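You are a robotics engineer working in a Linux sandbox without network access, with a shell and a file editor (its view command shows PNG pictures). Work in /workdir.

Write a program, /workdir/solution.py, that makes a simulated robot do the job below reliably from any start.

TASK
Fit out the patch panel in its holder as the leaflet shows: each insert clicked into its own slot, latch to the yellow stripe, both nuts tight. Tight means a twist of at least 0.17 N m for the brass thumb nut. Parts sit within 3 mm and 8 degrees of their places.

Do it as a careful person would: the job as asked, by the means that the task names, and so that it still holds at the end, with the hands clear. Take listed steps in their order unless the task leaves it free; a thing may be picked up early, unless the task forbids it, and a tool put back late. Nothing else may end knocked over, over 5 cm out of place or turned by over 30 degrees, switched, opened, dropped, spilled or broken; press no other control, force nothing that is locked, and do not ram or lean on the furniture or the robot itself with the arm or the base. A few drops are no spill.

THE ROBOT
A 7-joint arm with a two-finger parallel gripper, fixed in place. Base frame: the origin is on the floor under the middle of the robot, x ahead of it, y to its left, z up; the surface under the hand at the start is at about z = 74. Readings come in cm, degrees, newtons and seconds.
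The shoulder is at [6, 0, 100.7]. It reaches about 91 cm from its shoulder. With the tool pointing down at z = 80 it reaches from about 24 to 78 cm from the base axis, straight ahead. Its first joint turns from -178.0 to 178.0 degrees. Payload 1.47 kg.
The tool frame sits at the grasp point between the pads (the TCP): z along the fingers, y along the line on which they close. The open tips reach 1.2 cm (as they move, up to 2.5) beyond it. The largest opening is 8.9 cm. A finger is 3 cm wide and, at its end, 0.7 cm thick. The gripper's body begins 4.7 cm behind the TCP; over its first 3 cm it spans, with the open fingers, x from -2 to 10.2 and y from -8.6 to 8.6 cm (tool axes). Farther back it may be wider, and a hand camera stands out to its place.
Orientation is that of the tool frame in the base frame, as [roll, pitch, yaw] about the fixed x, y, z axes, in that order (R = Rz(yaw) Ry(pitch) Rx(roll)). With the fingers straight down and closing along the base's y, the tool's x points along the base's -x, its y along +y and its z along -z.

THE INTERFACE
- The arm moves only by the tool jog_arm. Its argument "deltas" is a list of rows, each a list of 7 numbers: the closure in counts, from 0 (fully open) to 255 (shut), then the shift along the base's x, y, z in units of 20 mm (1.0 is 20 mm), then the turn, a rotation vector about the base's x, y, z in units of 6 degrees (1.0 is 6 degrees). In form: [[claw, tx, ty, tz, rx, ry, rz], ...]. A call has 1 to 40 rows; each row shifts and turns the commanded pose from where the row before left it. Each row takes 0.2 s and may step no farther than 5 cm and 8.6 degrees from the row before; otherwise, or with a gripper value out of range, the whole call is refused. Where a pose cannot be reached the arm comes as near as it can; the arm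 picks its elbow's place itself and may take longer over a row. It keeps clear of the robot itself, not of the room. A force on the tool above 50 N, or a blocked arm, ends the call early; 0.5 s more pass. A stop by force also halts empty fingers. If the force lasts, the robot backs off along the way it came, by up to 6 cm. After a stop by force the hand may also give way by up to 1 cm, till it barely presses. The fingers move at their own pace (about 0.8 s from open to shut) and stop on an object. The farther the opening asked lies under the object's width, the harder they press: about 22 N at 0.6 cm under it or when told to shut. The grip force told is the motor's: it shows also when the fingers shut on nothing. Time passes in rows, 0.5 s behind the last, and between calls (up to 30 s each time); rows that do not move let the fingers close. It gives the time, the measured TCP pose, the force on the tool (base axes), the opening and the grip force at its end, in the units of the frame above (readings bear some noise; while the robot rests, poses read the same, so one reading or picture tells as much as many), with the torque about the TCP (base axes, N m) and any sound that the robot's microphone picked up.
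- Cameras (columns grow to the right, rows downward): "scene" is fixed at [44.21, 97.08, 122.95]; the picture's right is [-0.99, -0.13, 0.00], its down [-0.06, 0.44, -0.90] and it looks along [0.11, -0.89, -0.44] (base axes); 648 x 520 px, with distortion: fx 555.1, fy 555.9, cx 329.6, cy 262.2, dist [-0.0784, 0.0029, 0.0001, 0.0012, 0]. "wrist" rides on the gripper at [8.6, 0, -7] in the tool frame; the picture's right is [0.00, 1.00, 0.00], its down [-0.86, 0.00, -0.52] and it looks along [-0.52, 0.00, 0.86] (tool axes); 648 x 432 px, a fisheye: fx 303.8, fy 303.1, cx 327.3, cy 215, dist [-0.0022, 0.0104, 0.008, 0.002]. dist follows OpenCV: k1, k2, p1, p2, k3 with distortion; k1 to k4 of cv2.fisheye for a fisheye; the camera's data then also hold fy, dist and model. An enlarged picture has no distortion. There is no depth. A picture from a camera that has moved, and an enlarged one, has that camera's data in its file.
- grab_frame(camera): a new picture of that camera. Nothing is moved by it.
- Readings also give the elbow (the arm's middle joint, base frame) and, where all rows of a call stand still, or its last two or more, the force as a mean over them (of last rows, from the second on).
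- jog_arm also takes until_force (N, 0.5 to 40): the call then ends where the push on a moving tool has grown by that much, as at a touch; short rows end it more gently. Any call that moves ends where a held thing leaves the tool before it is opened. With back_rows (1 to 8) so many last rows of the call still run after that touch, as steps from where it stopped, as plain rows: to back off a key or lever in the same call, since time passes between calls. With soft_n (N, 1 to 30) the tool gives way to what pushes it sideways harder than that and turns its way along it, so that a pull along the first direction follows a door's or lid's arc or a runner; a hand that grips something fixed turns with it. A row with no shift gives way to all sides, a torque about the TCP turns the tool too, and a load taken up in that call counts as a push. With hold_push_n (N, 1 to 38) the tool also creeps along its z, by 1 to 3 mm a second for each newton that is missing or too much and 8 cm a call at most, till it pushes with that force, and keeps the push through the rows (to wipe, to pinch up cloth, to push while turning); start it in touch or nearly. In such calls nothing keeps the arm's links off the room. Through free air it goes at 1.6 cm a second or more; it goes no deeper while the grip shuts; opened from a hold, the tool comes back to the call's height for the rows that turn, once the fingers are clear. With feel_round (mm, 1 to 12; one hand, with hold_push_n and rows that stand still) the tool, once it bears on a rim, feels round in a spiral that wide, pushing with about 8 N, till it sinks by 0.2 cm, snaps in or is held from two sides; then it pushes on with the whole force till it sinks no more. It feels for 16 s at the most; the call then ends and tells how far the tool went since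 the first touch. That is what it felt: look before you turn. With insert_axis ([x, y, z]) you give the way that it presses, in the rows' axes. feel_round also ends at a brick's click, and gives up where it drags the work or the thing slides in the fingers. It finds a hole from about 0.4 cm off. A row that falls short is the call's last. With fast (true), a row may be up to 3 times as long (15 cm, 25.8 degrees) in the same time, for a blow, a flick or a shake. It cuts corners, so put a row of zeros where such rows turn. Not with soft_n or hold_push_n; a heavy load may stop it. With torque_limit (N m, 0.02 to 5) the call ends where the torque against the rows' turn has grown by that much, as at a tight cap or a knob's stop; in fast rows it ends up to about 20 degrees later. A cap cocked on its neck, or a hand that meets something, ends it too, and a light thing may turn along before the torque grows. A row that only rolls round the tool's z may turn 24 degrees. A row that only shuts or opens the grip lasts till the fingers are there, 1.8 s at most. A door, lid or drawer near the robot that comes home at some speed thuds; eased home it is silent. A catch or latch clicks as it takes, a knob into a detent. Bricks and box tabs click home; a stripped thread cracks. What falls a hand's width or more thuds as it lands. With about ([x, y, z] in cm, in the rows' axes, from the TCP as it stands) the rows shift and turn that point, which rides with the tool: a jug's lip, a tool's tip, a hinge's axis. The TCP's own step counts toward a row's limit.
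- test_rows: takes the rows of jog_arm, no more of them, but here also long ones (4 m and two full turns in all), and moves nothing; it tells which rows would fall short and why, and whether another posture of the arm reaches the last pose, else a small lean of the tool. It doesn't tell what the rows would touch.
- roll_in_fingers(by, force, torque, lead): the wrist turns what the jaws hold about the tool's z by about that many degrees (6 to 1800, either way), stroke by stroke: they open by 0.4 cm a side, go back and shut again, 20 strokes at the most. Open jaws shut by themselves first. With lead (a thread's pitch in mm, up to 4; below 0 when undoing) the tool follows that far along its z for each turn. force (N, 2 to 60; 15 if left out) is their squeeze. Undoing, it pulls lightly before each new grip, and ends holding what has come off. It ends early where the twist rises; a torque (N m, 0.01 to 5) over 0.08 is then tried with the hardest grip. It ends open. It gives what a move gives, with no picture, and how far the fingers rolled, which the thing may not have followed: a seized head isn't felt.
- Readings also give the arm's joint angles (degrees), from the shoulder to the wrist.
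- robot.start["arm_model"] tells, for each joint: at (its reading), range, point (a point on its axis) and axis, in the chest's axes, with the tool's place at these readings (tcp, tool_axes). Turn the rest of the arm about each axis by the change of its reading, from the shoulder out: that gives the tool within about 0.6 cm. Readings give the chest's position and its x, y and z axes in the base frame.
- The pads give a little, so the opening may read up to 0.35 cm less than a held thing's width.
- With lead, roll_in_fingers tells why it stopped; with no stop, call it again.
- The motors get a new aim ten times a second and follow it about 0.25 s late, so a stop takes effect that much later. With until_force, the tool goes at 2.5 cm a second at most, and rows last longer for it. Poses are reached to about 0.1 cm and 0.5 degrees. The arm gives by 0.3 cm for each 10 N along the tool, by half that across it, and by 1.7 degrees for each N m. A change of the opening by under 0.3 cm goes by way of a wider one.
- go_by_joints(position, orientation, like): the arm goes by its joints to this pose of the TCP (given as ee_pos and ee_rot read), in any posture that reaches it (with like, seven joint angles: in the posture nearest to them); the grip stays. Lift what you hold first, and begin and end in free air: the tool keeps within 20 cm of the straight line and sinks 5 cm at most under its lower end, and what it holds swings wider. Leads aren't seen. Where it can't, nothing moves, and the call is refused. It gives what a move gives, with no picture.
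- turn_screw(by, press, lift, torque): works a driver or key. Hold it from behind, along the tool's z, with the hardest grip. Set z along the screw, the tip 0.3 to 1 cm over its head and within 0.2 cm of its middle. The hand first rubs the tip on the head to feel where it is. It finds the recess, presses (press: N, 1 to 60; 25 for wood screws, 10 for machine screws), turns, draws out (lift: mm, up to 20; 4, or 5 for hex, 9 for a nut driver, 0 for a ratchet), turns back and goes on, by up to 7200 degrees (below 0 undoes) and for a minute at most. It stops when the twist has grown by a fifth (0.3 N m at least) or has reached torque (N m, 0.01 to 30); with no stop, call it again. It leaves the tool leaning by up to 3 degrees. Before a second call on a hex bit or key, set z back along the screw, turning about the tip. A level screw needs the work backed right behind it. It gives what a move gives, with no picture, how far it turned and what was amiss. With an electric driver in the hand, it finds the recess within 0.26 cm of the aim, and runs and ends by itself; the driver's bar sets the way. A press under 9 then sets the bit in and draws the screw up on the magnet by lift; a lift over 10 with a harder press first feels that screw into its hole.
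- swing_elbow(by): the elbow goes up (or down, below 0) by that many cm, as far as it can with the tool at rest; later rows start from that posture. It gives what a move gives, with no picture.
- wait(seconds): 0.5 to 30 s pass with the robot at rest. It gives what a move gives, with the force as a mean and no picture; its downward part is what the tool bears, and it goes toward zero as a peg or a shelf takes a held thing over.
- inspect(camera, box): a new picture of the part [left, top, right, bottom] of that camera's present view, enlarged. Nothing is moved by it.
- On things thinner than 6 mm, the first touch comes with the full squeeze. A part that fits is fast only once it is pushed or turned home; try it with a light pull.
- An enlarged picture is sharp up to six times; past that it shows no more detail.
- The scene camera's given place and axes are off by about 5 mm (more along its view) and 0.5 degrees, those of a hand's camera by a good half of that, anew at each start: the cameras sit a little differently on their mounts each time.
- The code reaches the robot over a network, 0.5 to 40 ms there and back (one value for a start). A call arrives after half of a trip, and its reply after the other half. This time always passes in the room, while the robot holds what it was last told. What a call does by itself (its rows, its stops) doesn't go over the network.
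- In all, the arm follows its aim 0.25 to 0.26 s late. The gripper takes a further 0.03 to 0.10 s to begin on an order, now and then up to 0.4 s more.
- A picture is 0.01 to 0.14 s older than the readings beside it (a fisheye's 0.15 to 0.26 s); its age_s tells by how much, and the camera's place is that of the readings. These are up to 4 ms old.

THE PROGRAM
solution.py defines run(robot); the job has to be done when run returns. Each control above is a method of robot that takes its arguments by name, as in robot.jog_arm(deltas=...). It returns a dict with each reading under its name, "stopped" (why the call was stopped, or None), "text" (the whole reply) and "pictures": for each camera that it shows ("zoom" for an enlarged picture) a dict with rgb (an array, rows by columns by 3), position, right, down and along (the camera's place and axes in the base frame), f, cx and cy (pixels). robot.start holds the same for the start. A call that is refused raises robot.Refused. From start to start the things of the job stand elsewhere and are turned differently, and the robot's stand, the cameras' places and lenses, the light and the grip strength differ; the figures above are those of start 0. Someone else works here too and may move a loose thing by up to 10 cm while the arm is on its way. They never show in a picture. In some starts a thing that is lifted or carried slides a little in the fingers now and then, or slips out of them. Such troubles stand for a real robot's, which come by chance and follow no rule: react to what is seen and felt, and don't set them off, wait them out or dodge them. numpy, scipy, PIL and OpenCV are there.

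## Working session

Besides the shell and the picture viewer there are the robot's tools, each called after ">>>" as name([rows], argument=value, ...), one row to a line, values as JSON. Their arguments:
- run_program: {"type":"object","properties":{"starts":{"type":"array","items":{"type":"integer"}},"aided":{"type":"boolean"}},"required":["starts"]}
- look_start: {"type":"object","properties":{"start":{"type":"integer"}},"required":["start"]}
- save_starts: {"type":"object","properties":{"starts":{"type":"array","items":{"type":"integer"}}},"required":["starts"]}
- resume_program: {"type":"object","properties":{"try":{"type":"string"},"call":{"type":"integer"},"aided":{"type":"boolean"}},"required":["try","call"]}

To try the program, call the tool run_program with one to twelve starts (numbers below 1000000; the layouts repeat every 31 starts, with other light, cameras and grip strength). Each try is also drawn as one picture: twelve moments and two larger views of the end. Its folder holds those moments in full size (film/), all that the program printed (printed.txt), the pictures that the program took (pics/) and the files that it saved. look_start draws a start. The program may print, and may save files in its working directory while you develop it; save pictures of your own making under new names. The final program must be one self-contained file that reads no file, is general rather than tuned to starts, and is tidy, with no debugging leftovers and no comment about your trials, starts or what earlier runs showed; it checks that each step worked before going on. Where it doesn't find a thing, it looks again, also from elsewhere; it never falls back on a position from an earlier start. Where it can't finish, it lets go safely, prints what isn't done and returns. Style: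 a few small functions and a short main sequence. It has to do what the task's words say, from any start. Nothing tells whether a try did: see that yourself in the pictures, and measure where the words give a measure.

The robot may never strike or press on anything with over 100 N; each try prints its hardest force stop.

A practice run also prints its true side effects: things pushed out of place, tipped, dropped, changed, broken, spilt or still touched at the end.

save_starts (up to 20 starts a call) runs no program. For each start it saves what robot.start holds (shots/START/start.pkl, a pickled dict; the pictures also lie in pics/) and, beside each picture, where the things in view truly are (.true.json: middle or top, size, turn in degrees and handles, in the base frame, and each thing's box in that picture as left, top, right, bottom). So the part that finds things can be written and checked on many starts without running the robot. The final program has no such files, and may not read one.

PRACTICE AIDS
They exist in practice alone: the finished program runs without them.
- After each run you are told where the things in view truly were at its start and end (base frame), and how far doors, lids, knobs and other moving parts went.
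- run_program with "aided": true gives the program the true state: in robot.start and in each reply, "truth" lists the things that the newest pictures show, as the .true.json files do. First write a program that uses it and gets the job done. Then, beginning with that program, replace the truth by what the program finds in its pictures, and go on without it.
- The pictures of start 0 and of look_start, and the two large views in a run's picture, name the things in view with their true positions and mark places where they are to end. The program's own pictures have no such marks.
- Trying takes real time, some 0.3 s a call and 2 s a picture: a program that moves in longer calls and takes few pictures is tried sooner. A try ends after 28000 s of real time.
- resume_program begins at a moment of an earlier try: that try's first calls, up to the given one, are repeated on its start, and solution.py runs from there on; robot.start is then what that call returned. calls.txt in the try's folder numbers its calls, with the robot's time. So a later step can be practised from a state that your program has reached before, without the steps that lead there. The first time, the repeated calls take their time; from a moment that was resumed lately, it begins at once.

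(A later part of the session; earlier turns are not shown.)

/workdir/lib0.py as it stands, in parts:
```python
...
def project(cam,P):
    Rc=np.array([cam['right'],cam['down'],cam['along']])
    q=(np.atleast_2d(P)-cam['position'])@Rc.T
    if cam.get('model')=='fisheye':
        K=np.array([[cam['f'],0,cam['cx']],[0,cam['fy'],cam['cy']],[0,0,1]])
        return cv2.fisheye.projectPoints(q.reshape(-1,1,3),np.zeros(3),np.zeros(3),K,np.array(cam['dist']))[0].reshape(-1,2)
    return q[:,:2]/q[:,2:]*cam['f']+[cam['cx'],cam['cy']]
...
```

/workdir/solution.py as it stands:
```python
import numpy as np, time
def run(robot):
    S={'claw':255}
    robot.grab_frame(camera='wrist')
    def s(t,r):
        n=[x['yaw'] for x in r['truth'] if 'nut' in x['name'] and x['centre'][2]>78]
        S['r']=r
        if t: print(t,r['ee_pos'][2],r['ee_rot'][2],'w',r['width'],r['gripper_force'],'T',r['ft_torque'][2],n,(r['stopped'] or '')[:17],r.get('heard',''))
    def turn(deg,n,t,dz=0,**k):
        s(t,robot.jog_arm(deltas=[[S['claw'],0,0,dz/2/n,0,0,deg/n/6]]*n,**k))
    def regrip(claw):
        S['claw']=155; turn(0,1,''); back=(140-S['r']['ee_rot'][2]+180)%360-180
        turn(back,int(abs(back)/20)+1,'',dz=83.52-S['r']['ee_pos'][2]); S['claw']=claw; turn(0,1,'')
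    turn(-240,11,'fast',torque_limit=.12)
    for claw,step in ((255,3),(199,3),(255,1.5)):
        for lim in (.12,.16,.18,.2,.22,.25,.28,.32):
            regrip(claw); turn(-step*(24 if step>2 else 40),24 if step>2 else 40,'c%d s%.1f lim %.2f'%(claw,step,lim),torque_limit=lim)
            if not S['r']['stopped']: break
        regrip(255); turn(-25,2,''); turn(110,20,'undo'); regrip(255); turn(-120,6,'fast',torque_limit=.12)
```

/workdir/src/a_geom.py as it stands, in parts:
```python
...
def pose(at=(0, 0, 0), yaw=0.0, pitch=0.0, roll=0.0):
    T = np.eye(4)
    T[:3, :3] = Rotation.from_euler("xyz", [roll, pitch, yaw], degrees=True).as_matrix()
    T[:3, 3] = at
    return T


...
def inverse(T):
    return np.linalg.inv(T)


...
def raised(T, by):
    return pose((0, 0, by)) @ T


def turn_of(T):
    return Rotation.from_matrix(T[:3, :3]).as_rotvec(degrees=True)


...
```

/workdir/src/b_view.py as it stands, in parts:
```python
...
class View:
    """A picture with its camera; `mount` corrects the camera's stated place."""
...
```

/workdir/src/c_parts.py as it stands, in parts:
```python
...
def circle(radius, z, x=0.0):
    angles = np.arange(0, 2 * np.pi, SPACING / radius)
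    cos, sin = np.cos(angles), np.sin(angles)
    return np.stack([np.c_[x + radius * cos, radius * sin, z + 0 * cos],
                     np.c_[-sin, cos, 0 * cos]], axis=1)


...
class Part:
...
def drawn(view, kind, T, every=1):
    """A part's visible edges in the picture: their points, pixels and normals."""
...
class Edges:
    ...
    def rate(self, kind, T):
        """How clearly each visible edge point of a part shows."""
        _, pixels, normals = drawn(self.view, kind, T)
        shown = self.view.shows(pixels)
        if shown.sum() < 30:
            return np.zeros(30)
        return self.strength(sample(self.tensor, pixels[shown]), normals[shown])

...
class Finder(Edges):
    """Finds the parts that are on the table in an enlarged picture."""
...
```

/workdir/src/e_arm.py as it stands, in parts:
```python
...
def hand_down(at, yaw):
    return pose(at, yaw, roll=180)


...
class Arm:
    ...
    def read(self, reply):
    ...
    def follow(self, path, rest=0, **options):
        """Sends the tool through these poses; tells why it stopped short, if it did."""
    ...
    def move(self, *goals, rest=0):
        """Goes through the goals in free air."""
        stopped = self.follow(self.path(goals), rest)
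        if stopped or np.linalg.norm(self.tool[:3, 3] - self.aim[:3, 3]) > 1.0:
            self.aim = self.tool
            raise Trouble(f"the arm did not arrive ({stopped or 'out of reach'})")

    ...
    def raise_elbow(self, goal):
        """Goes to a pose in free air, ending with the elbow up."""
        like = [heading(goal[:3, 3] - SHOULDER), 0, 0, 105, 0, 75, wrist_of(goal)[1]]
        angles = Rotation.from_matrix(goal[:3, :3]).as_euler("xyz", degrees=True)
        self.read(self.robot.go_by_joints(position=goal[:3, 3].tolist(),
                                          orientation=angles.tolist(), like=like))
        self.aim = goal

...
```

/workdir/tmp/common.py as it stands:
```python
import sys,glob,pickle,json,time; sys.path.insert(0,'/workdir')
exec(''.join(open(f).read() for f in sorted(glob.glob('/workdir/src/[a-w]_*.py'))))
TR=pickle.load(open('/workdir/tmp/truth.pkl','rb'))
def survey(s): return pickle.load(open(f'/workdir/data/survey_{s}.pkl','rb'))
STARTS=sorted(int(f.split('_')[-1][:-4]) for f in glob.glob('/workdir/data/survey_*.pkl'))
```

```bash
cd /workdir
f(){ sed -E "s/\{'size': \[[^]]*\], 'tilt': ([0-9]+), 'foot_top_z': (\[[^]]*\])\}/t\1 \2/" | cut -c1-150; }; for s in 8 23; do echo == $s; cat runs/015_start$s/log.txt | f | grep -a -v "panel moved\|over True\|sees\|press\|holds" | head -75 | awk '{ $2=""; print }' | grep -av "^[0-9]*  STEP" | cut -c1-120; done; grep -ah "stopped\|left\|slid" runs/015_start*/calls.log | grep -a "^      " | sed -E 's/[-0-9.]+/N/g' | cut -c1-200 | sort | uniq -c | sort -rn | head
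```

```text
== 8
17  panel [67.52, 1.05, 76.27] -89.94 mount [0.34, 0.25, 0.09] [-0.29, 0.04, -0.34]
32  close look red jack cost 0.6 fits [-0.02, -0.02, 0.0] ([0.01, -0.0, 0.12], -0.8, t0 [74.0, 77.3])
40  in hand [-0.03, -0.09, 3.96] [-0.0, -0.0, -180.0] ([0.0, 0.01, 0.03], 0.1, t1 [79.2, 82.5])
50  close look yellow jack cost 0.5 fits [-0.07, -0.02, 0.0] ([0.03, -0.0, 0.12], -0.5, t0 [74.0, 77.3])
58  in hand [0.07, 0.09, 3.97] [-0.0, 0.0, 0.0] ([0.01, -0.03, 0.05], 0.0, t0 [78.5, 81.8])
66  FELT [-2.92, 0.03, 4.4] snap
71  close look blue jack cost 8.9 moves [0.02, -0.06, 0.0] ([0.04, -0.04, 0.12], 0.5, t0 [74.0, 77.3])
82  set down [-6.0, -9.1]
85  close look blue jack cost 0.6 fits [0.01, -0.01, 0.02] ([0.03, -0.05, 0.12], 0.5, t0 [74.0, 77.3])
93  in hand [0.07, 0.08, 3.97] [0.0, 0.0, -0.0] ([-0.04, -0.01, 0.02], -0.6, t1 [79.3, 82.6])
103  FELT [-2.33, -0.17, 5.21] snap
108  close look orange jack cost 0.1 fits [0.01, -0.04, 0.0] ([-0.07, -0.05, 0.12], -179.8, t0 [74.0, 77.3])
115  in hand [-0.0, -0.09, 3.97] [-0.0, 0.0, -180.0] ([0.02, 0.05, 0.09], 179.9, t0 [79.2, 82.5])
126  FELT [-1.65, 0.27, 7.76]
129  in hand [-0.0, -0.09, 3.97] [-0.0, 0.0, -180.0] ([-0.05, -0.03, 0.03], -179.6, t1 [79.1, 82.5])
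138  FELT [-1.49, 0.25, 7.21]
140  in hand [-0.0, -0.09, 3.97] [-0.0, 0.0, -180.0] ([0.02, 0.08, 0.06], 179.9, t1 [79.3, 82.6])
149  FELT [-0.89, 0.88, 7.51]
150  RECOVER orange jack 2.3
156  set down [2.9, -8.8]
159  close look orange jack cost 0.0 fits [0.04, -0.04, 0.02] ([0.03, -0.05, 0.12], 0.2, t0 [74.0, 77.3])
167  in hand [-0.04, 0.09, 3.87] [0.0, 0.0, -0.0] ([-0.03, 0.07, 0.11], 0.6, t0 [79.2, 82.5])
182  close look white jack cost 0.5 fits None None
185  close look white jack cost 4.1 fits [-0.04, 0.05, 0.0] ([0.04, 0.1, 0.12], -0.3, t0 [74.0, 77.3])
193  in hand [0.02, 0.09, 3.93] [0.0, 0.0, 0.0] ([0.0, 0.06, 0.04], 0.3, t0 [78.6, 81.9])
204  close look green jack cost 9.2 moves None None
209  close look green jack cost 9.7 moves [0.01, 0.08, 0.0] ([0.05, -0.03, 0.12], -0.2, t0 [74.0, 77.3])
219  set down [0.1, -8.8]
222  close look green jack cost 0.6 fits [-0.17, 0.1, 0.01] ([-0.19, 0.03, 0.12], -179.9, t0 [74.0, 77.3])
227  in hand [0.02, -0.09, 3.95] [-0.0, -0.0, -180.0] ([0.0, -0.01, 0.1], 179.6, t0 [79.2, 82.5])
233  FELT [-1.21, 0.89, 7.76]
236  in hand [0.02, -0.09, 3.95] [-0.0, -0.0, -180.0] ([0.02, -0.04, 0.09], -179.9, t1 [79.2, 82.5])
245  FELT [-1.76, -0.59, 7.81]
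247  in hand [0.02, -0.09, 3.95] [-0.0, -0.0, -180.0] ([0.03, -0.05, 0.07], 179.9, t1 [79.2, 82.5])
258  FELT [-0.39, -0.26, 7.67]
259  RECOVER green jack 2.27
265  set down [-0.1, -8.9]
268  close look green jack cost 0.0 fits [0.01, 0.02, 0.05] ([-0.01, 0.06, 0.12], 0.8, t0 [74.0, 77.3])
276  in hand [-0.02, 0.09, 3.88] [0.0, -0.0, 0.0] ([0.06, 0.01, 0.03], 0.0, t1 [79.2, 82.5])
286  FELT [-2.69, 1.2, 5.36] snap
291  close look blank cost 0.0 fits [0.11, -0.03, 0.0] ([0.02, -0.03, 0.12], -0.6, t0 [74.0, 76.5])
296  in hand [0.01, 0.0, 3.95] [0.0, -0.0, -0.0] ([-0.05, 0.05, 0.05], 0.9, t0 [79.1, 81.6])
311  close look blank cost 0.3 fits [0.01, -0.03, 0.0] ([0.0, 0.07, 0.12], -0.4, t0 [74.0, 76.5])
316  in hand [0.03, 0.0, 3.84] [-0.0, -0.0, -180.0] ([0.01, -0.06, 0.1], 0.5, t0 [79.2, 81.7])
331  close look spacer cost 3.3 fits [0.07, -0.12, 0.0] ([0.04, -0.05, 0.07], -118.6, t0 [74.0, 77.6])
339  in hand [-0.04, -0.0, 4.56] [-0.0, 0.0, -0.0] ([0.04, 0.11, 0.09], -178.9, t0 [83.1, 86.7])
358  close look spacer cost 0.1 fits [0.01, -0.0, 0.0] ([-0.0, -0.01, 0.07], -141.7, t0 [74.0, 77.6])
366  in hand [-0.07, -0.0, 4.56] [-0.0, -0.0, 0.0] ([-0.01, 0.01, 0.09], -7.8, t0 [82.7, 86.3])
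381  close look bar cost 0.6 fits [-0.01, 0.0, 0.0] ([-0.01, -0.04, 0.07], -0.3, t0 [74.0, 75.0])
389  in hand [8.85, -0.0, 2.76] [-0.0, 0.0, -180.0] ([-0.02, 0.04, 0.01], -0.1, t1 [82.7, 83.9])
406  close look nut cost 0.0 fits [0.01, -0.04, 0.0] ([-0.01, -0.04, 0.07], 28.9, t0 [74.0, 75.4])
414  in hand [-0.03, 0.0, 2.73] [-0.0, 0.0, -0.0] ([-0.03, -0.02, 0.07], 103.4, t0 [82.7, 84.1])
529  tight 0.25 -0.16
534  close look nut cost 0.0 fits [0.01, -0.11, 0.0] ([0.0, 0.06, 0.07], 87.1, t0 [74.0, 75.4])
542  in hand [-0.02, 0.0, 2.82] [-0.0, -0.0, 0.0] ([0.01, -0.02, 0.12], 133.6, t1 [82.9, 84.4])
623  tight 0.2 -0.02
== 23
17  panel [62.42, 21.05, 76.3] -90.0 mount [-0.27, 0.12, -0.1] [-0.12, 0.0, 0.02]
32  close look red jack cost 8.8 moves [0.03, -0.02, 0.0] ([-0.03, 0.03, 0.15], 0.4, t0 [74.0, 77.3])
43  set down [-20.9, -5.9]
46  close look red jack cost 0.0 fits [-0.22, 0.03, -0.0] ([-0.18, 0.08, 0.15], -179.9, t0 [74.0, 77.3])
54  in hand [0.01, 0.09, 3.94] [0.0, -0.0, -0.0] ([0.04, -0.06, 0.12], -180.0, t0 [79.2, 82.5])
63  FELT [-1.21, -0.76, 7.76]
66  in hand [0.01, 0.09, 3.94] [0.0, -0.0, -0.0] ([0.01, -0.0, 0.01], -179.9, t3 [79.2, 82.6])
75  FELT [-0.5, -0.43, 7.49]
78  in hand [0.01, 0.09, 3.94] [0.0, -0.0, -0.0] ([0.03, -0.05, 0.01], -179.9, t2 [79.2, 82.6])
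89  FELT [0.07, -0.03, 7.58]
90  RECOVER red jack 2.28
96  set down [-15.0, -9.0]
99  close look red jack cost 0.0 fits [-0.04, -0.01, 0.1] ([0.01, 0.03, 0.15], -0.5, t0 [74.0, 77.3])
107  in hand [-0.07, -0.09, 4.03] [0.0, -0.0, -180.0] ([0.06, -0.03, 0.03], -0.3, t1 [79.2, 82.5])
117  close look yellow jack cost 0.0 fits [-0.0, -0.03, 0.0] ([-0.03, 0.05, 0.15], -0.1, t0 [74.0, 77.3])
125  in hand [-0.01, -0.09, 3.93] [-0.0, -0.0, -180.0] ([0.04, 0.04, 0.06], 0.1, t1 [79.2, 82.5])
140  close look blue jack cost 0.2 fits [0.01, -0.04, 0.0] ([-0.06, 0.04, 0.15], 0.3, t0 [74.0, 77.3])
148  in hand [-0.01, -0.09, 3.94] [0.0, 0.0, -180.0] ([-0.07, -0.01, 0.08], 0.2, t0 [79.1, 82.4])
162  close look orange jack cost 0.5 fits [0.04, -0.02, 0.0] ([-0.07, 0.01, 0.15], 0.5, t0 [74.0, 77.3])
168  in hand [-0.04, 0.08, 3.98] [0.0, 0.0, 0.0] ([-0.04, 0.02, 0.12], -0.4, t0 [78.6, 81.9])
180  close look white jack cost 0.9 fits [-0.02, 0.01, 0.0] ([-0.1, 0.06, 0.15], 0.4, t0 [74.0, 77.3])
188  in hand [0.06, -0.08, 3.92] [0.0, -0.0, -180.0] ([-0.03, -0.07, 0.13], 0.3, t1 [79.4, 82.7])
197  FELT [-1.72, -1.1, 4.06] snap
202  close look green jack cost 3.8 fits [-0.08, -0.01, 0.0] ([-0.07, 0.01, 0.15], -0.1, t0 [74.0, 77.3])
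205  close look green jack cost 8.9 moves [0.01, 0.0, 0.0] ([-0.06, 0.01, 0.15], -0.3, t0 [74.0, 77.3])
215  set down [20.9, -14.8]
218  close look green jack cost 0.6 fits [-0.04, -0.01, -0.03] ([-0.06, 0.03, 0.15], -0.7, t0 [74.0, 77.3])
226  in hand [-0.07, -0.09, 3.89] [-0.0, -0.0, -180.0] ([-0.03, 0.06, 0.05], -0.2, t1 [79.1, 82.4])
238  close look blank cost 1.6 fits [0.01, -0.05, 0.0] ([-0.08, 0.03, 0.15], 0.4, t0 [74.0, 76.5])
244  in hand [0.0, -0.0, 3.93] [0.0, 0.0, -0.0] ([-0.02, -0.11, 0.04], -0.3, t0 [79.2, 81.7])
258  close look blank cost 5.3 fits None None
264  close look blank cost 0.6 fits [0.05, 0.02, 0.0] ([-0.03, 0.02, 0.15], -0.2, t0 [74.0, 76.5])
266  RECOVER None 2.2
272  close look blank cost 0.6 fits [0.02, 0.05, 0.0] ([-0.08, 0.09, 0.15], 0.1, t0 [74.0, 76.5])
280  in hand [0.04, 0.0, 3.89] [-0.0, 0.0, 0.0] ([0.02, -0.1, 0.1], 0.4, t0 [79.3, 81.8])
295  close look spacer cost 0.1 fits [-0.06, -0.01, 0.0] ([-0.05, -0.05, 0.1], -156.2, t0 [74.0, 77.6])
303  in hand [-0.04, 0.0, 4.49] [-0.0, -0.0, 0.0] ([0.03, -0.04, 0.07], 144.7, t0 [82.7, 86.3])
317  close look spacer cost 0.0 fits [0.07, -0.08, 0.0] ([0.0, -0.02, 0.1], 104.2, t0 [74.0, 77.6])
325  in hand [0.0, 0.0, 4.49] [-0.0, -0.0, 0.0] ([0.02, -0.03, 0.07], -0.1, t0 [82.7, 86.3])
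340  close look bar cost 0.1 fits [0.0, -0.02, 0.0] ([-0.1, -0.03, 0.1], 179.9, t0 [74.0, 75.0])
348  in hand [-13.78, 0.0, 2.85] [0.0, -0.0, 0.0] ([0.04, 0.02, 0.05], 179.9, t0 [82.8, 83.9])
365  close look nut cost 3.8 fits [0.06, -0.06, 0.0] ([-0.04, -0.02, 0.1], 172.6, t0 [74.0, 75.4])
368  close look nut cost 0.6 fits [0.04, 0.02, 0.0] ([0.0, 0.01, 0.1], -146.7, t0 [74.0, 75.4])
376  in hand [0.01, -0.0, 2.76] [-0.0, 0.0, -0.0] ([0.04, 0.02, 0.12], -177.2, t1 [82.9, 84.3])
500  tight 0.19 0.03
509  close look nut cost 4.3 fits [0.06, -0.05, 0.0] ([-0.03, 0.05, 0.1], 131.2, t0 [74.0, 75.4])
517  in hand [0.05, 0.0, 2.68] [-0.0, -0.0, 0.0] ([0.05, 0.03, 0.13], 146.5, t0 [82.9, 84.3])
641  tight 0.17 -0.03
641  RECOVER nut 2.4
694  RECOVER nut 0.0
747  RECOVER None 0.0
800  RECOVER None 0.0
```

```bash
cd /workdir && sed -n '/^5[2-9] /p;/^6[0-1] /p' runs/015_start8/calls.log | cut -c1-170; grep -a -A3 "^ 18[0-2] \|^ 20[1-4] " runs/015_start8/log.txt | cut -c1-200 | head -20; grep -a -B2 -A2 "^ 258 " runs/015_start23/log.txt | cut -c1-200;  sed -n '/^26[4-6] /p' runs/015_start23/calls.log | cut -c1-250
cat > tmp/v.py <<'E'
exec(open('/workdir/tmp/common.py').read())
def load(f):
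    d=pickle.load(open(f,'rb')); v=View(d['pic'],d['mount']); v.tool,v.opening=d['tool'],d['opening']; d['view']=v; return d
def sheet(images,out,cols=4,size=400):
    images=[cv2.resize(np.uint8(np.clip(i,0,255)),(size,size),interpolation=cv2.INTER_AREA) for i in images]
    images+=[images[0]*0]*(-len(images)%cols)
    cv2.imwrite(out,np.vstack([np.hstack(images[i:i+cols]) for i in range(0,len(images),cols)])[...,::-1])
def true_parts(d):
    out=[]
    for t in d['truth']:
        k=[v for n,v in {'jack':'jack','blank':'blank','spacer':'spacer','nut':'nut','cable bar':'bar'}.items() if n in t['name']]
        if not k or 'centre' not in t: continue
        k=k[0]; T=pose((*t['centre'][:2],t['foot_top_z'][0]),t['yaw'])
        if k in('jack','blank'): T=T@pose((0,-.085,0))
        if k=='bar': T=T@pose((-11.3,0,0))
        p=Part(k,T,t['name'].split()[0] if k=='jack' else ''); p.tilt=t.get('tilt'); out.append(p)
    return out
E
cat > tmp/s1.py <<'E'
exec(open('tmp/v.py').read())
fs=['runs/015_start2/v0032_look.pkl','runs/015_start2/v0192_look.pkl','runs/015_start8/v0108_look.pkl','runs/015_start23/v0046_look.pkl','runs/015_start8/v0182_look.pkl','runs/015_start8/v0204_look.pkl','runs/015_start23/v0258_look.pkl','runs/015_start1/v0201_look.pkl',
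'runs/015_start1/v0051_held.pkl','runs/015_start1/v0208_held.pkl','runs/015_start1/v0272_held.pkl','runs/015_start1/v0314_held.pkl']
sheet([load(f)['view'].rgb for f in fs],'tmp/o.png')
E
python tmp/s1.py
```

```text
52 116.3 jog_arm rows=4 {'until_force': 5} pos=[52.53, -0.08, 78.04] rot=[180.0, -0.1, 19.4] F=[-0.7, 0.4, -0.8] Tz=[0.02, -0.02, 0.02] w=3.27 J7=-48.5  
53 117.2 jog_arm rows=2 {'until_force': 5} pos=[52.5, -0.24, 78.05] rot=[180.0, -0.1, 19.4] F=[0.6, -0.5, 0.2] Tz=[0.01, -0.01, 0.01] w=3.27 J7=-48.7  
54 118.1 jog_arm rows=2 {'until_force': 5} pos=[52.59, -0.16, 77.93] rot=[179.9, 0.4, 19.4] F=[-0.7, -0.1, -0.9] Tz=[-0.02, 0.0, -0.02] w=3.27 J7=-48.3  
55 119.0 jog_arm rows=2 {'until_force': 5} pos=[52.46, -0.22, 78.04] rot=[-180.0, -0.1, 19.4] F=[-0.4, 0.6, 0.4] Tz=[0.01, 0.0, -0.01] w=3.27 J7=-48.7  
56 120.2 jog_arm rows=1 {} pos=[52.46, -0.22, 78.04] rot=[-180.0, -0.1, 19.4] F=[0.1, 0.0, -0.01] Tz=[0.0, 0.02, 0.02] w=2.28 J7=-48.7  
57 124.9 jog_arm rows=21 {} pos=[67.49, 7.45, 82.57] rot=[-179.6, -0.2, -90.0] F=[0.07, 0.07, 0.0] Tz=[-0.02, -0.01, -0.02] w=2.28 J7=67.9  
58 124.9 inspect rows=0 {'box': [247, 196, 389, 338]} pos=None rot=None F=None Tz=None w=None J7=0  
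59 124.9 inspect rows=0 {'box': [140, 4, 500, 364]} pos=None rot=None F=None Tz=None w=None J7=0  
60 126.1 jog_arm rows=2 {'until_force': 6} pos=[67.74, 7.43, 83.18] rot=[179.7, 0.0, -90.0] F=[-0.5, -0.2, 0.1] Tz=[0.01, -0.04, 0.0] w=2.28 J7=68.5  
61 127.0 jog_arm rows=2 {'until_force': 6} pos=[67.66, 7.5, 83.25] rot=[-179.9, 0.3, -89.5] F=[-0.1, 0.4, 0.0] Tz=[0.04, 0.05, 0.01] w=2.28 J7=67.7  
 182   351   sees []
 182   351  close look white jack cost 0.5 fits None None
 185   360   sees [('white jack', [15.8, -1.2], 0.62, 0)]
 185   360  close look white jack cost 4.1 fits [-0.04, 0.05, 0.0] ([0.04, 0.1, 0.12], -0.3, {'size': [1.7, 2.3, 3.3], 'tilt': 0, 'foot_top_z': [74.0, 77.3]})
 191   368  holds white jack 2.29 of 2.27 [0.02, 0.09, 3.93] twist 22.2
--
 201   380 STEP green jack 1.25
 204   386   sees []
 204   386  close look green jack cost 9.2 moves None None
 206   394   sees [('green jack', [-2.0, 10.5], 0.54, 3), ('bar', [10.3, -18.8], 0.84, 0)]
 209   401   sees [('green jack', [-2.1, 10.5], 0.66, 5)]
 209   401  close look green jack cost 9.7 moves [0.01, 0.08, 0.0] ([0.05, -0.03, 0.12], -0.2, {'size': [1.7, 2.3, 3.3], 'tilt': 0, 'foot_top_z': [74.0, 77.3]})
 253   481   press (-0.7, 12) True [0.11, -0.02, 0.03] [0.1, -0.7, 0.5] snap
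 255   483 STEP blank 6.25
 258   490   sees [('white jack', [48.7, 9.5], 0.5, 13)]
 258   490  close look blank cost 5.3 fits None None
 261   519   sees [('nut', [-23.9, -13.5], 0.77, 0), ('blank', [-16.0, -15.6], 0.68, 2), ('bar', [-0.6, -17.6], 0.96, 0)]
 264   528   sees [('blank', [-16.0, -15.5], 0.69, 5), ('white jack', [-13.5, -17.2], 0.51, 30)]
264 527.7 inspect rows=0 {'box': [239, 139, 427, 327]} pos=None rot=None F=None Tz=None w=None J7=0  
265 531.7 jog_arm rows=3 {} pos=[47.04, 37.11, 80.94] rot=[179.8, 0.1, 79.9] F=[0.4, 0.3, 0.3] Tz=[0.0, -0.01, -0.02] w=2.2 J7=-38.2  
266 534.0 jog_arm rows=6 {'until_force': 5} pos=[47.04, 37.13, 77.7] rot=[179.8, 0.1, 79.9] F=[-1.3, -0.2, 1.7] Tz=[0.0, -0.02, 0.0] w=2.2 J7=-38.1  stopped in row 6: the force on the tool changed by as much as was asked; the commanded pose now lies 
```

View /workdir/tmp/o.png

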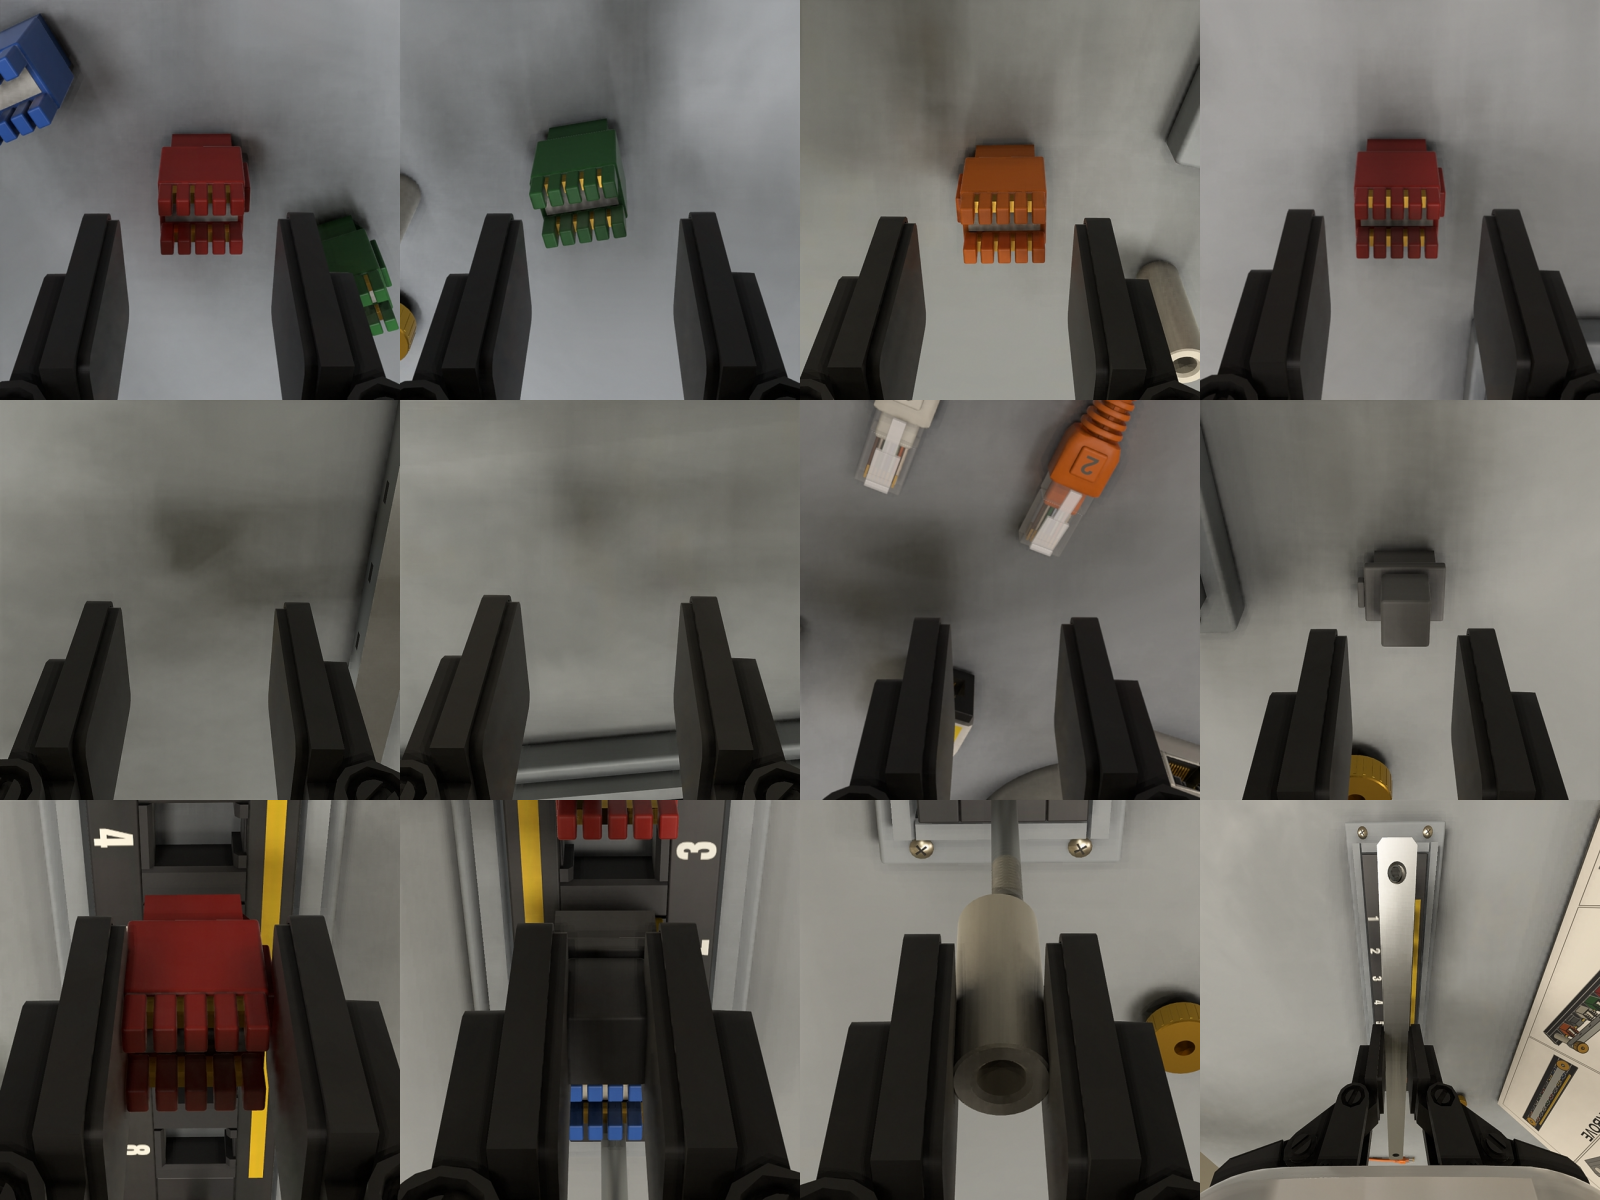

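```bash
cd /workdir && cat > tmp/s2.py <<'E'
exec(open('tmp/v.py').read())
fs=['runs/015_start2/v0032_look.pkl','runs/015_start2/v0192_look.pkl','runs/015_start8/v0108_look.pkl','runs/015_start1/v0201_look.pkl']
ims=[];ims2=[]
for f in fs:
    d=load(f); v=d['view']; F=Finder(v,d['panel'][2,3]-2.2,d['tint'])
    t=min(true_parts(d),key=lambda p:np.linalg.norm(v.project(p.middle)-324))
    p=F.fit(t.kind,raised(t.pose,F.table-74)); c=v.project(p.middle).astype(int)
    im=cv2.resize(v.rgb[c[1]-125:c[1]+125,c[0]-125:c[0]+125],(750,750),interpolation=cv2.INTER_CUBIC); im=255*(im.clip(0,255)/255)**.7
    ims2.append(im.copy())
    _,px,n=drawn(v,p.kind,p.pose); r=F.rate(p.kind,p.pose)
    for q,a in zip(px,r): cv2.circle(im,(((q-c+125)+.5)*3).astype(int).tolist(),3,(255*(1-float(a)),255*float(a),255),-1)
    ims.append(im)
sheet(ims2+ims,'tmp/o.png',4,450)
E
python tmp/s2.py
```

```text
(no output)
```

View /workdir/tmp/o.png

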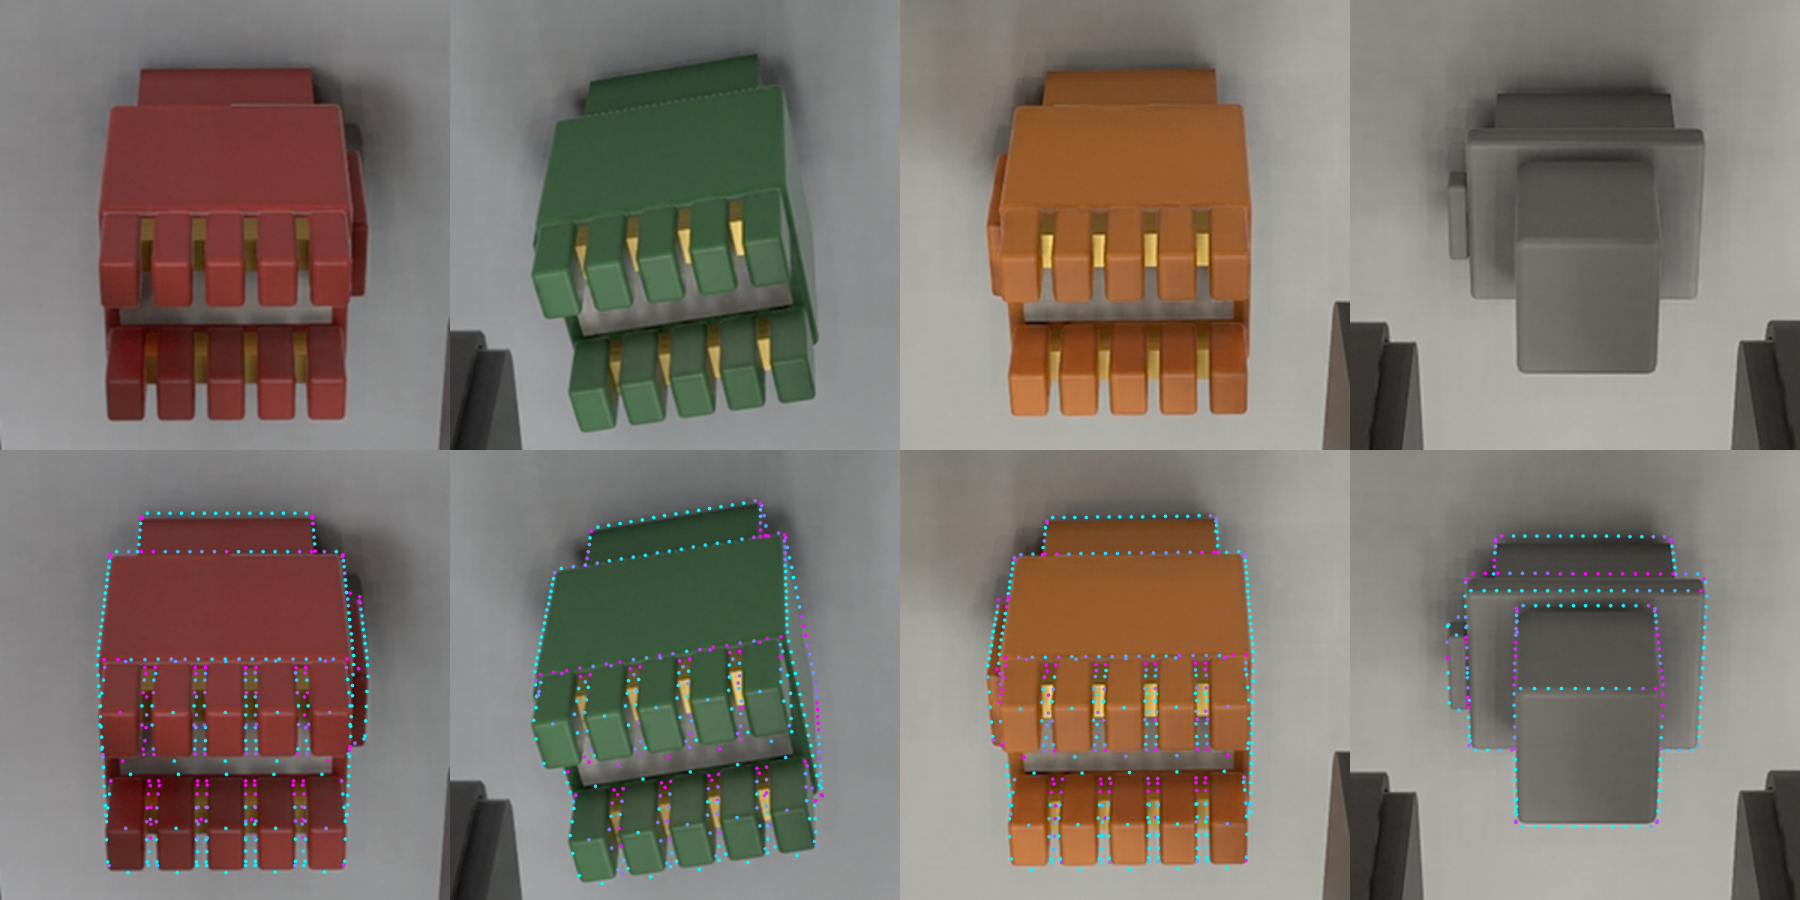

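```bash
cd /workdir && cat src/[a-w]_*.py > solution.py && cat >> solution.py <<'E'
def run(robot):
    arm=Arm(robot)
    G=hand_down((64,11,88),-80); arm.raise_elbow(G); arm.follow([],rest=4)
    def e(): return ' '.join('%5.2f'%x for x in np.r_[arm.tool[:3,3]-arm.aim[:3,3],turn_of(arm.tool@inverse(arm.aim))][:5])
    def go(d,n=1,rest=1,**k):
        arm.follow([pose(np.multiply(d,(i+1)/n))@arm.aim for i in range(n)],rest,**k); return e()
    print('start',e(),arm.reply['elbow'])
    for i in range(3): print('rest',go((0,0,0),1,4))
    for i in range(4): print('up',go((0,0,1.5),2),'| down',go((0,0,-1.5),2))
    for ax in range(2):
        d=np.eye(3)[ax]*.04
        for i in range(6): print('step',ax,go(d))
        for i in range(4): print('back',ax,go(-d))
    for i in range(8): print('sink',go((0,0,-.2)))
    for i in range(4): print('up',go((0,0,1.5),2),'| slow down',go((0,0,-1.5),10,until_force=5))
    for i in range(4):
        arm.move(hand_down((50,-5+10*i,84),160+40*i),rest=1); a=e(); arm.move(G,rest=1); print('far',a,'|',e(),arm.reply['elbow'])
        for k in range(3): print('   rest',go((0,0,0),1,1))
E
```

```text
(no output)
```

>>> run_program(starts=[1])

```text
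start 1: the program ran to its end; ended at 98 s after 69 calls; force stops 0; side effects: none; picture: runs/017_start1/film.png
truly, at the start (base frame, cm): cable bar middle [53.7, 15.7, 74.5], turned 9.0 degrees; long spacer middle [57.1, 37.0, 75.8], turned -138.0 degrees; long spacer middle [64.0, -7.2, 75.8], turned -107.0 degrees; blue keystone jack middle [80.4, 22.1, 75.6], turned 165.0 degrees; yellow keystone jack middle [50.5, 6.3, 75.6], turned -64.0 degrees; blank insert middle [80.0, 14.5, 75.2], turned -41.0 degrees; red keystone jack middle [76.9, 37.1, 75.6], turned 110.0 degrees; green keystone jack middle [65.0, 3.5, 75.6], turned 117.0 degrees; white keystone jack middle [80.5, 8.4, 75.6], turned 161.0 degrees; blank insert middle [64.5, 24.7, 75.2], turned -94.0 degrees; orange keystone jack middle [62.7, 9.1, 75.6], turned 30.0 degrees; brass thumb nut middle [66.5, 32.5, 74.7], turned -169.0 degrees; brass thumb nut middle [82.0, -6.3, 74.7], turned 70.0 degrees; patch panel middle [72.5, 11.0, 78.6], turned -90.0 degrees
truly, at the end (base frame, cm): cable bar middle [53.7, 15.7, 74.5], turned 9.0 degrees; long spacer middle [57.1, 37.0, 75.8], turned -138.0 degrees; long spacer middle [64.0, -7.2, 75.8], turned -107.0 degrees; blue keystone jack middle [80.4, 22.1, 75.6], turned 165.0 degrees; yellow keystone jack middle [50.5, 6.3, 75.6], turned -64.0 degrees; blank insert middle [80.0, 14.5, 75.2], turned -41.0 degrees; red keystone jack middle [76.9, 37.1, 75.6], turned 110.0 degrees; green keystone jack middle [65.0, 3.5, 75.6], turned 117.0 degrees; white keystone jack middle [80.5, 8.4, 75.6], turned 161.0 degrees; blank insert middle [64.5, 24.7, 75.2], turned -94.0 degrees; orange keystone jack middle [62.7, 9.1, 75.6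], turned 30.0 degrees; brass thumb nut middle [66.5, 32.5, 74.7], turned -169.0 degrees; brass thumb nut middle [82.0, -6.3, 74.7], turned 70.0 degrees; patch panel middle [72.5, 11.0, 78.6], turned -90.0 degrees; patch panel leaflet middle [96.8, 14.3, 87.3], turned -87.0 degrees; first orange patch plug middle [74.1, -27.7, 74.5], turned -90.0 degrees
 0.03  0.07 -0.21  0.06
rest  0.00  0.03  0.07 -0.21  0.06
rest  0.00  0.03  0.07 -0.21  0.06
up  0.02 -0.01  0.04 -0.21  0.06 | down -0.03  0.03 -0.02 -0.21  0.06
up -0.07  0.12 -0.04 -0.21  0.06 | down -0.02  0.03  0.01 -0.21  0.06
up -0.05  0.05  0.04 -0.21  0.06 | down -0.11  0.00 -0.11 -0.21  0.06
up -0.14  0.09 -0.04 -0.21  0.06 | down -0.05 -0.01 -0.05 -0.21  0.06
step 0 -0.02  0.05 -0.03 -0.21  0.06
step 0 -0.07  0.04 -0.04 -0.21  0.06
step 0 -0.03 -0.06 -0.03 -0.21  0.06
step 0 -0.00  0.02 -0.05 -0.21  0.06
step 0 -0.04  0.02 -0.04 -0.21  0.06
step 0 -0.00  0.07 -0.03 -0.21  0.06
back 0  0.04  0.07 -0.02 -0.21  0.06
back 0 -0.00  0.01 -0.03 -0.21  0.06
back 0 -0.03 -0.03 -0.04 -0.21  0.06
back 0  0.01 -0.03 -0.04 -0.21  0.06
step 1  0.01 -0.07 -0.04 -0.21  0.06
step 1 -0.05 -0.01 -0.02 -0.21  0.06
step 1  0.03 -0.02 -0.03 -0.21  0.06
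step 1 -0.02  0.04  0.00 -0.21  0.06
step 1 -0.02 -0.01 -0.01 -0.21  0.06
step 1  0.06 -0.01 -0.01 -0.21  0.06
back 1  0.06  0.03  0.00 -0.21  0.06
back 1  0.06  0.07 -0.01 -0.21  0.06
back 1  0.04 -0.04 -0.01 -0.21  0.06
back 1  0.04  0.01 -0.02 -0.21  0.06
sink  0.02  0.02 -0.02 -0.21  0.06
sink -0.02  0.08 -0.01 -0.21  0.06
sink  0.04  0.02  0.04 -0.21  0.06
sink  0.06  0.02  0.01 -0.21  0.06
sink  0.05  0.02  0.01 -0.21  0.06
sink  0.05  0.00  0.00 -0.21  0.06
sink  0.01  0.03 -0.01 -0.21  0.06
sink  0.03  0.03 -0.03 -0.21  0.06
up  0.11  0.04 -0.03 -0.21  0.06 | slow down -0.01 -0.07 -0.03 -0.21  0.06
up -0.02  0.07 -0.02 -0.20 -0.04 | slow down  0.04 -0.09 -0.02 -0.21  0.06
up  0.07 -0.04  0.01 -0.21  0.06 | slow down -0.04 -0.06  0.03 -0.21  0.06
up  0.07 -0.16  0.01 -0.21  0.06 | slow down  0.04  0.06 -0.02 -0.21  0.06
far -0.16  0.07 -0.02  0.06 -0.13 | -0.26  0.21  0.10 -0.31  0.05 [23.88, 3.43, 124.27]
   rest -0.26  0.19  0.12 -0.30 -0.05
   rest -0.26  0.19  0.12 -0.30 -0.05
   rest -0.26  0.19  0.12 -0.30 -0.05
far -0.20  0.14  0.24  0.13 -0.06 | -0.29  0.10  0.10  0.05  0.31 [23.99, 3.63, 124.54]
   rest -0.28  0.13  0.13  0.06  0.21
   rest -0.28  0.13  0.13  0.06  0.21
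   rest -0.28  0.13  0.13  0.06  0.21
far -0.21  0.06  0.14  0.14  0.04 | -0.34  0.02  0.12 -0.02  0.10 [23.58, 3.5, 124.44]
   rest -0.36  0.02  0.15  0.00 -0.00
   rest -0.35  0.03  0.15  0.00 -0.00
   rest -0.36  0.03  0.14  0.00 -0.00
far -0.29 -0.02  0.17  0.00 -0.00 | -0.22  0.09 -0.01 -0.02  0.10 [23.6, 3.35, 124.22]
   rest -0.24  0.12  0.01  0.00 -0.00
   rest -0.23  0.12  0.01  0.00 -0.00
   rest -0.23  0.12  0.01  0.00 -0.00
```

```bash
cd /workdir && sed -n '/^4[2-9] /,+0p;/^5[0-1] /p' runs/015_start8/calls.log | cut -c1-330; grep -a "^      " runs/015_start8/calls.log | head -8 | cut -c1-340
```

```text
42 99.1 jog_arm rows=2 {'until_force': 6} pos=[67.6, 2.34, 83.24] rot=[179.9, 0.0, 90.1] F=[0.3, -1.1, -0.8] Tz=[0.01, 0.03, 0.01] w=2.29 J7=-105.4  
43 100.9 jog_arm rows=4 {'until_force': 4} pos=[67.66, 2.14, 80.55] rot=[179.9, 0.0, 90.1] F=[-0.2, -0.5, -0.1] Tz=[-0.01, 0.01, -0.02] w=2.29 J7=-106.6  
44 101.8 jog_arm rows=2 {'until_force': 4} pos=[67.58, 2.33, 80.57] rot=[179.9, 0.0, 90.1] F=[-0.6, -0.6, 0.8] Tz=[0.01, -0.01, 0.02] w=2.29 J7=-106.5  
45 104.5 jog_arm rows=11 {'until_force': 12} pos=[67.66, 2.39, 79.34] rot=[180.0, 0.2, 89.9] F=[-4.4, -0.2, 9.4] Tz=[-0.01, -0.01, 0.03] w=2.29 J7=-106.0 snap 
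46 105.9 jog_arm rows=1 {} pos=[67.64, 2.39, 79.33] rot=[180.0, 0.2, 89.9] F=[0.01, -0.31, 0.12] Tz=[0.0, 0.0, -0.02] w=2.94 J7=-106.0  
47 106.6 jog_arm rows=1 {} pos=[67.43, 2.39, 81.53] rot=[-179.8, 0.2, 90.0] F=[-0.9, -0.7, 0.7] Tz=[-0.02, 0.02, 0.06] w=2.94 J7=-105.5  
48 108.0 jog_arm rows=1 {} pos=[67.42, 2.47, 81.6] rot=[-179.9, 0.2, 89.9] F=[-0.11, -0.18, -0.22] Tz=[-0.05, -0.01, -0.02] w=3.27 J7=-105.4  
49 111.4 jog_arm rows=14 {} pos=[52.48, -0.22, 80.19] rot=[-179.8, -0.1, 19.8] F=[-0.25, -0.41, 0.03] Tz=[0.01, -0.01, -0.01] w=3.27 J7=-46.7  
50 111.4 inspect rows=0 {'box': [218, 132, 424, 338]} pos=None rot=None F=None Tz=None w=None J7=0  
51 114.4 jog_arm rows=2 {} pos=[52.5, -0.2, 80.86] rot=[-179.8, -0.1, 19.8] F=[-0.7, 0.1, 0.5] Tz=[-0.03, 0.01, 0.02] w=3.27 J7=-46.0  
      time_s: 132.9 | ee_pos: [67.71, 7.41, 80.0] | ee_rot: [179.6, 0.0, -90.0] | ft_force: [-1.2, 0.5, 0.1] | ft_torque: [0.0, 0.01, -0.02] | width: 2.28 | gripper_force: 28.4 | joint angles: [-131.1, -61.9, 116.3, 84.0, 57.1, 70.5, 67.5] | elbow: [27.15, 17.12, 112.59] | joints allow a turn about the tool's z of: [110.0, -270.0] | c
      time_s: 134.8 | ee_pos: [67.66, 7.39, 79.35] | ee_rot: [-180.0, -0.1, -89.9] | ft_force: [0.2, 0.2, 0.8] | mean force: [-2.92, 0.03, 4.4] | ft_torque: [0.02, 0.03, 0.02] | width: 2.28 | gripper_force: 28.4 | joint angles: [-130.8, -62.4, 116.5, 84.7, 57.8, 69.4, 67.0] | elbow: [27.09, 17.24, 112.1] | joints allow a turn about th
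      time_s: 164.4 | ee_pos: [58.72, 7.17, 77.1] | ee_rot: [179.9, 7.1, 0.0] | ft_force: [0.4, 0.4, 0.5] | ft_torque: [-0.03, 0.0, -0.01] | width: 1.68 | gripper_force: 28.3 | joint angles: [-127.4, -48.1, 125.9, 103.2, 44.5, 61.3, -20.7] | elbow: [23.79, 16.28, 118.01] | joints allow a turn about the tool's z of: [210.0, -180.0] | c
      time_s: 199.4 | ee_pos: [67.7, 9.95, 80.06] | ee_rot: [-179.9, 0.1, -90.3] | ft_force: [-0.8, 0.0, -0.1] | ft_torque: [-0.03, 0.02, -0.01] | width: 2.27 | gripper_force: 28.0 | joint angles: [-128.9, -62.5, 115.8, 83.5, 57.9, 70.6, 70.0] | elbow: [26.68, 17.91, 112.13] | joints allow a turn about the tool's z of: [110.0, -270.0]
      time_s: 202.3 | ee_pos: [67.58, 9.91, 79.35] | ee_rot: [-179.9, 0.1, -90.4] | ft_force: [-0.4, -0.1, 0.6] | mean force: [-2.33, -0.17, 5.21] | ft_torque: [0.05, -0.04, 0.03] | width: 2.27 | gripper_force: 28.1 | joint angles: [-128.8, -63.0, 116.1, 83.9, 58.5, 69.9, 69.7] | elbow: [26.38, 18.15, 112.02] | joints allow a turn abo
      time_s: 237.3 | ee_pos: [67.64, -7.67, 80.2] | ee_rot: [179.9, -0.1, 90.3] | ft_force: [-0.8, 0.1, 0.2] | ft_torque: [0.0, 0.04, 0.0] | width: 2.3 | gripper_force: 27.6 | joint angles: [-156.6, -48.2, 138.8, 86.7, 35.3, 58.6, -117.4] | elbow: [29.76, 6.84, 117.26] | joints allow a turn about the tool's z of: [300.0, -70.0] | che
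      time_s: 250.1 | ee_pos: [67.63, -7.78, 79.8] | ee_rot: [-178.9, -0.5, 90.4] | ft_force: [0.1, 0.2, 1.8] | mean force: [-1.65, 0.27, 7.76] | ft_torque: [0.01, 0.1, -0.05] | width: 2.3 | gripper_force: 27.6 | joint angles: [-156.7, -49.8, 137.9, 85.0, 36.4, 60.7, -118.0] | elbow: [29.97, 6.73, 116.72] | joints allow a turn about t
      time_s: 251.7 | ee_pos: [67.61, -7.79, 79.8] | ee_rot: [-178.9, -0.5, 90.4] | ft_force: [-1.5, 0.0, 0.2] | ft_torque: [0.01, 0.07, -0.04] | width: 2.3 | gripper_force: 27.8 | joint angles: [-156.6, -49.9, 137.6, 85.0, 36.6, 60.8, -118.1] | elbow: [29.97, 6.73, 116.72] | joints allow a turn about the tool's z of: [300.0, -70.0] |
```

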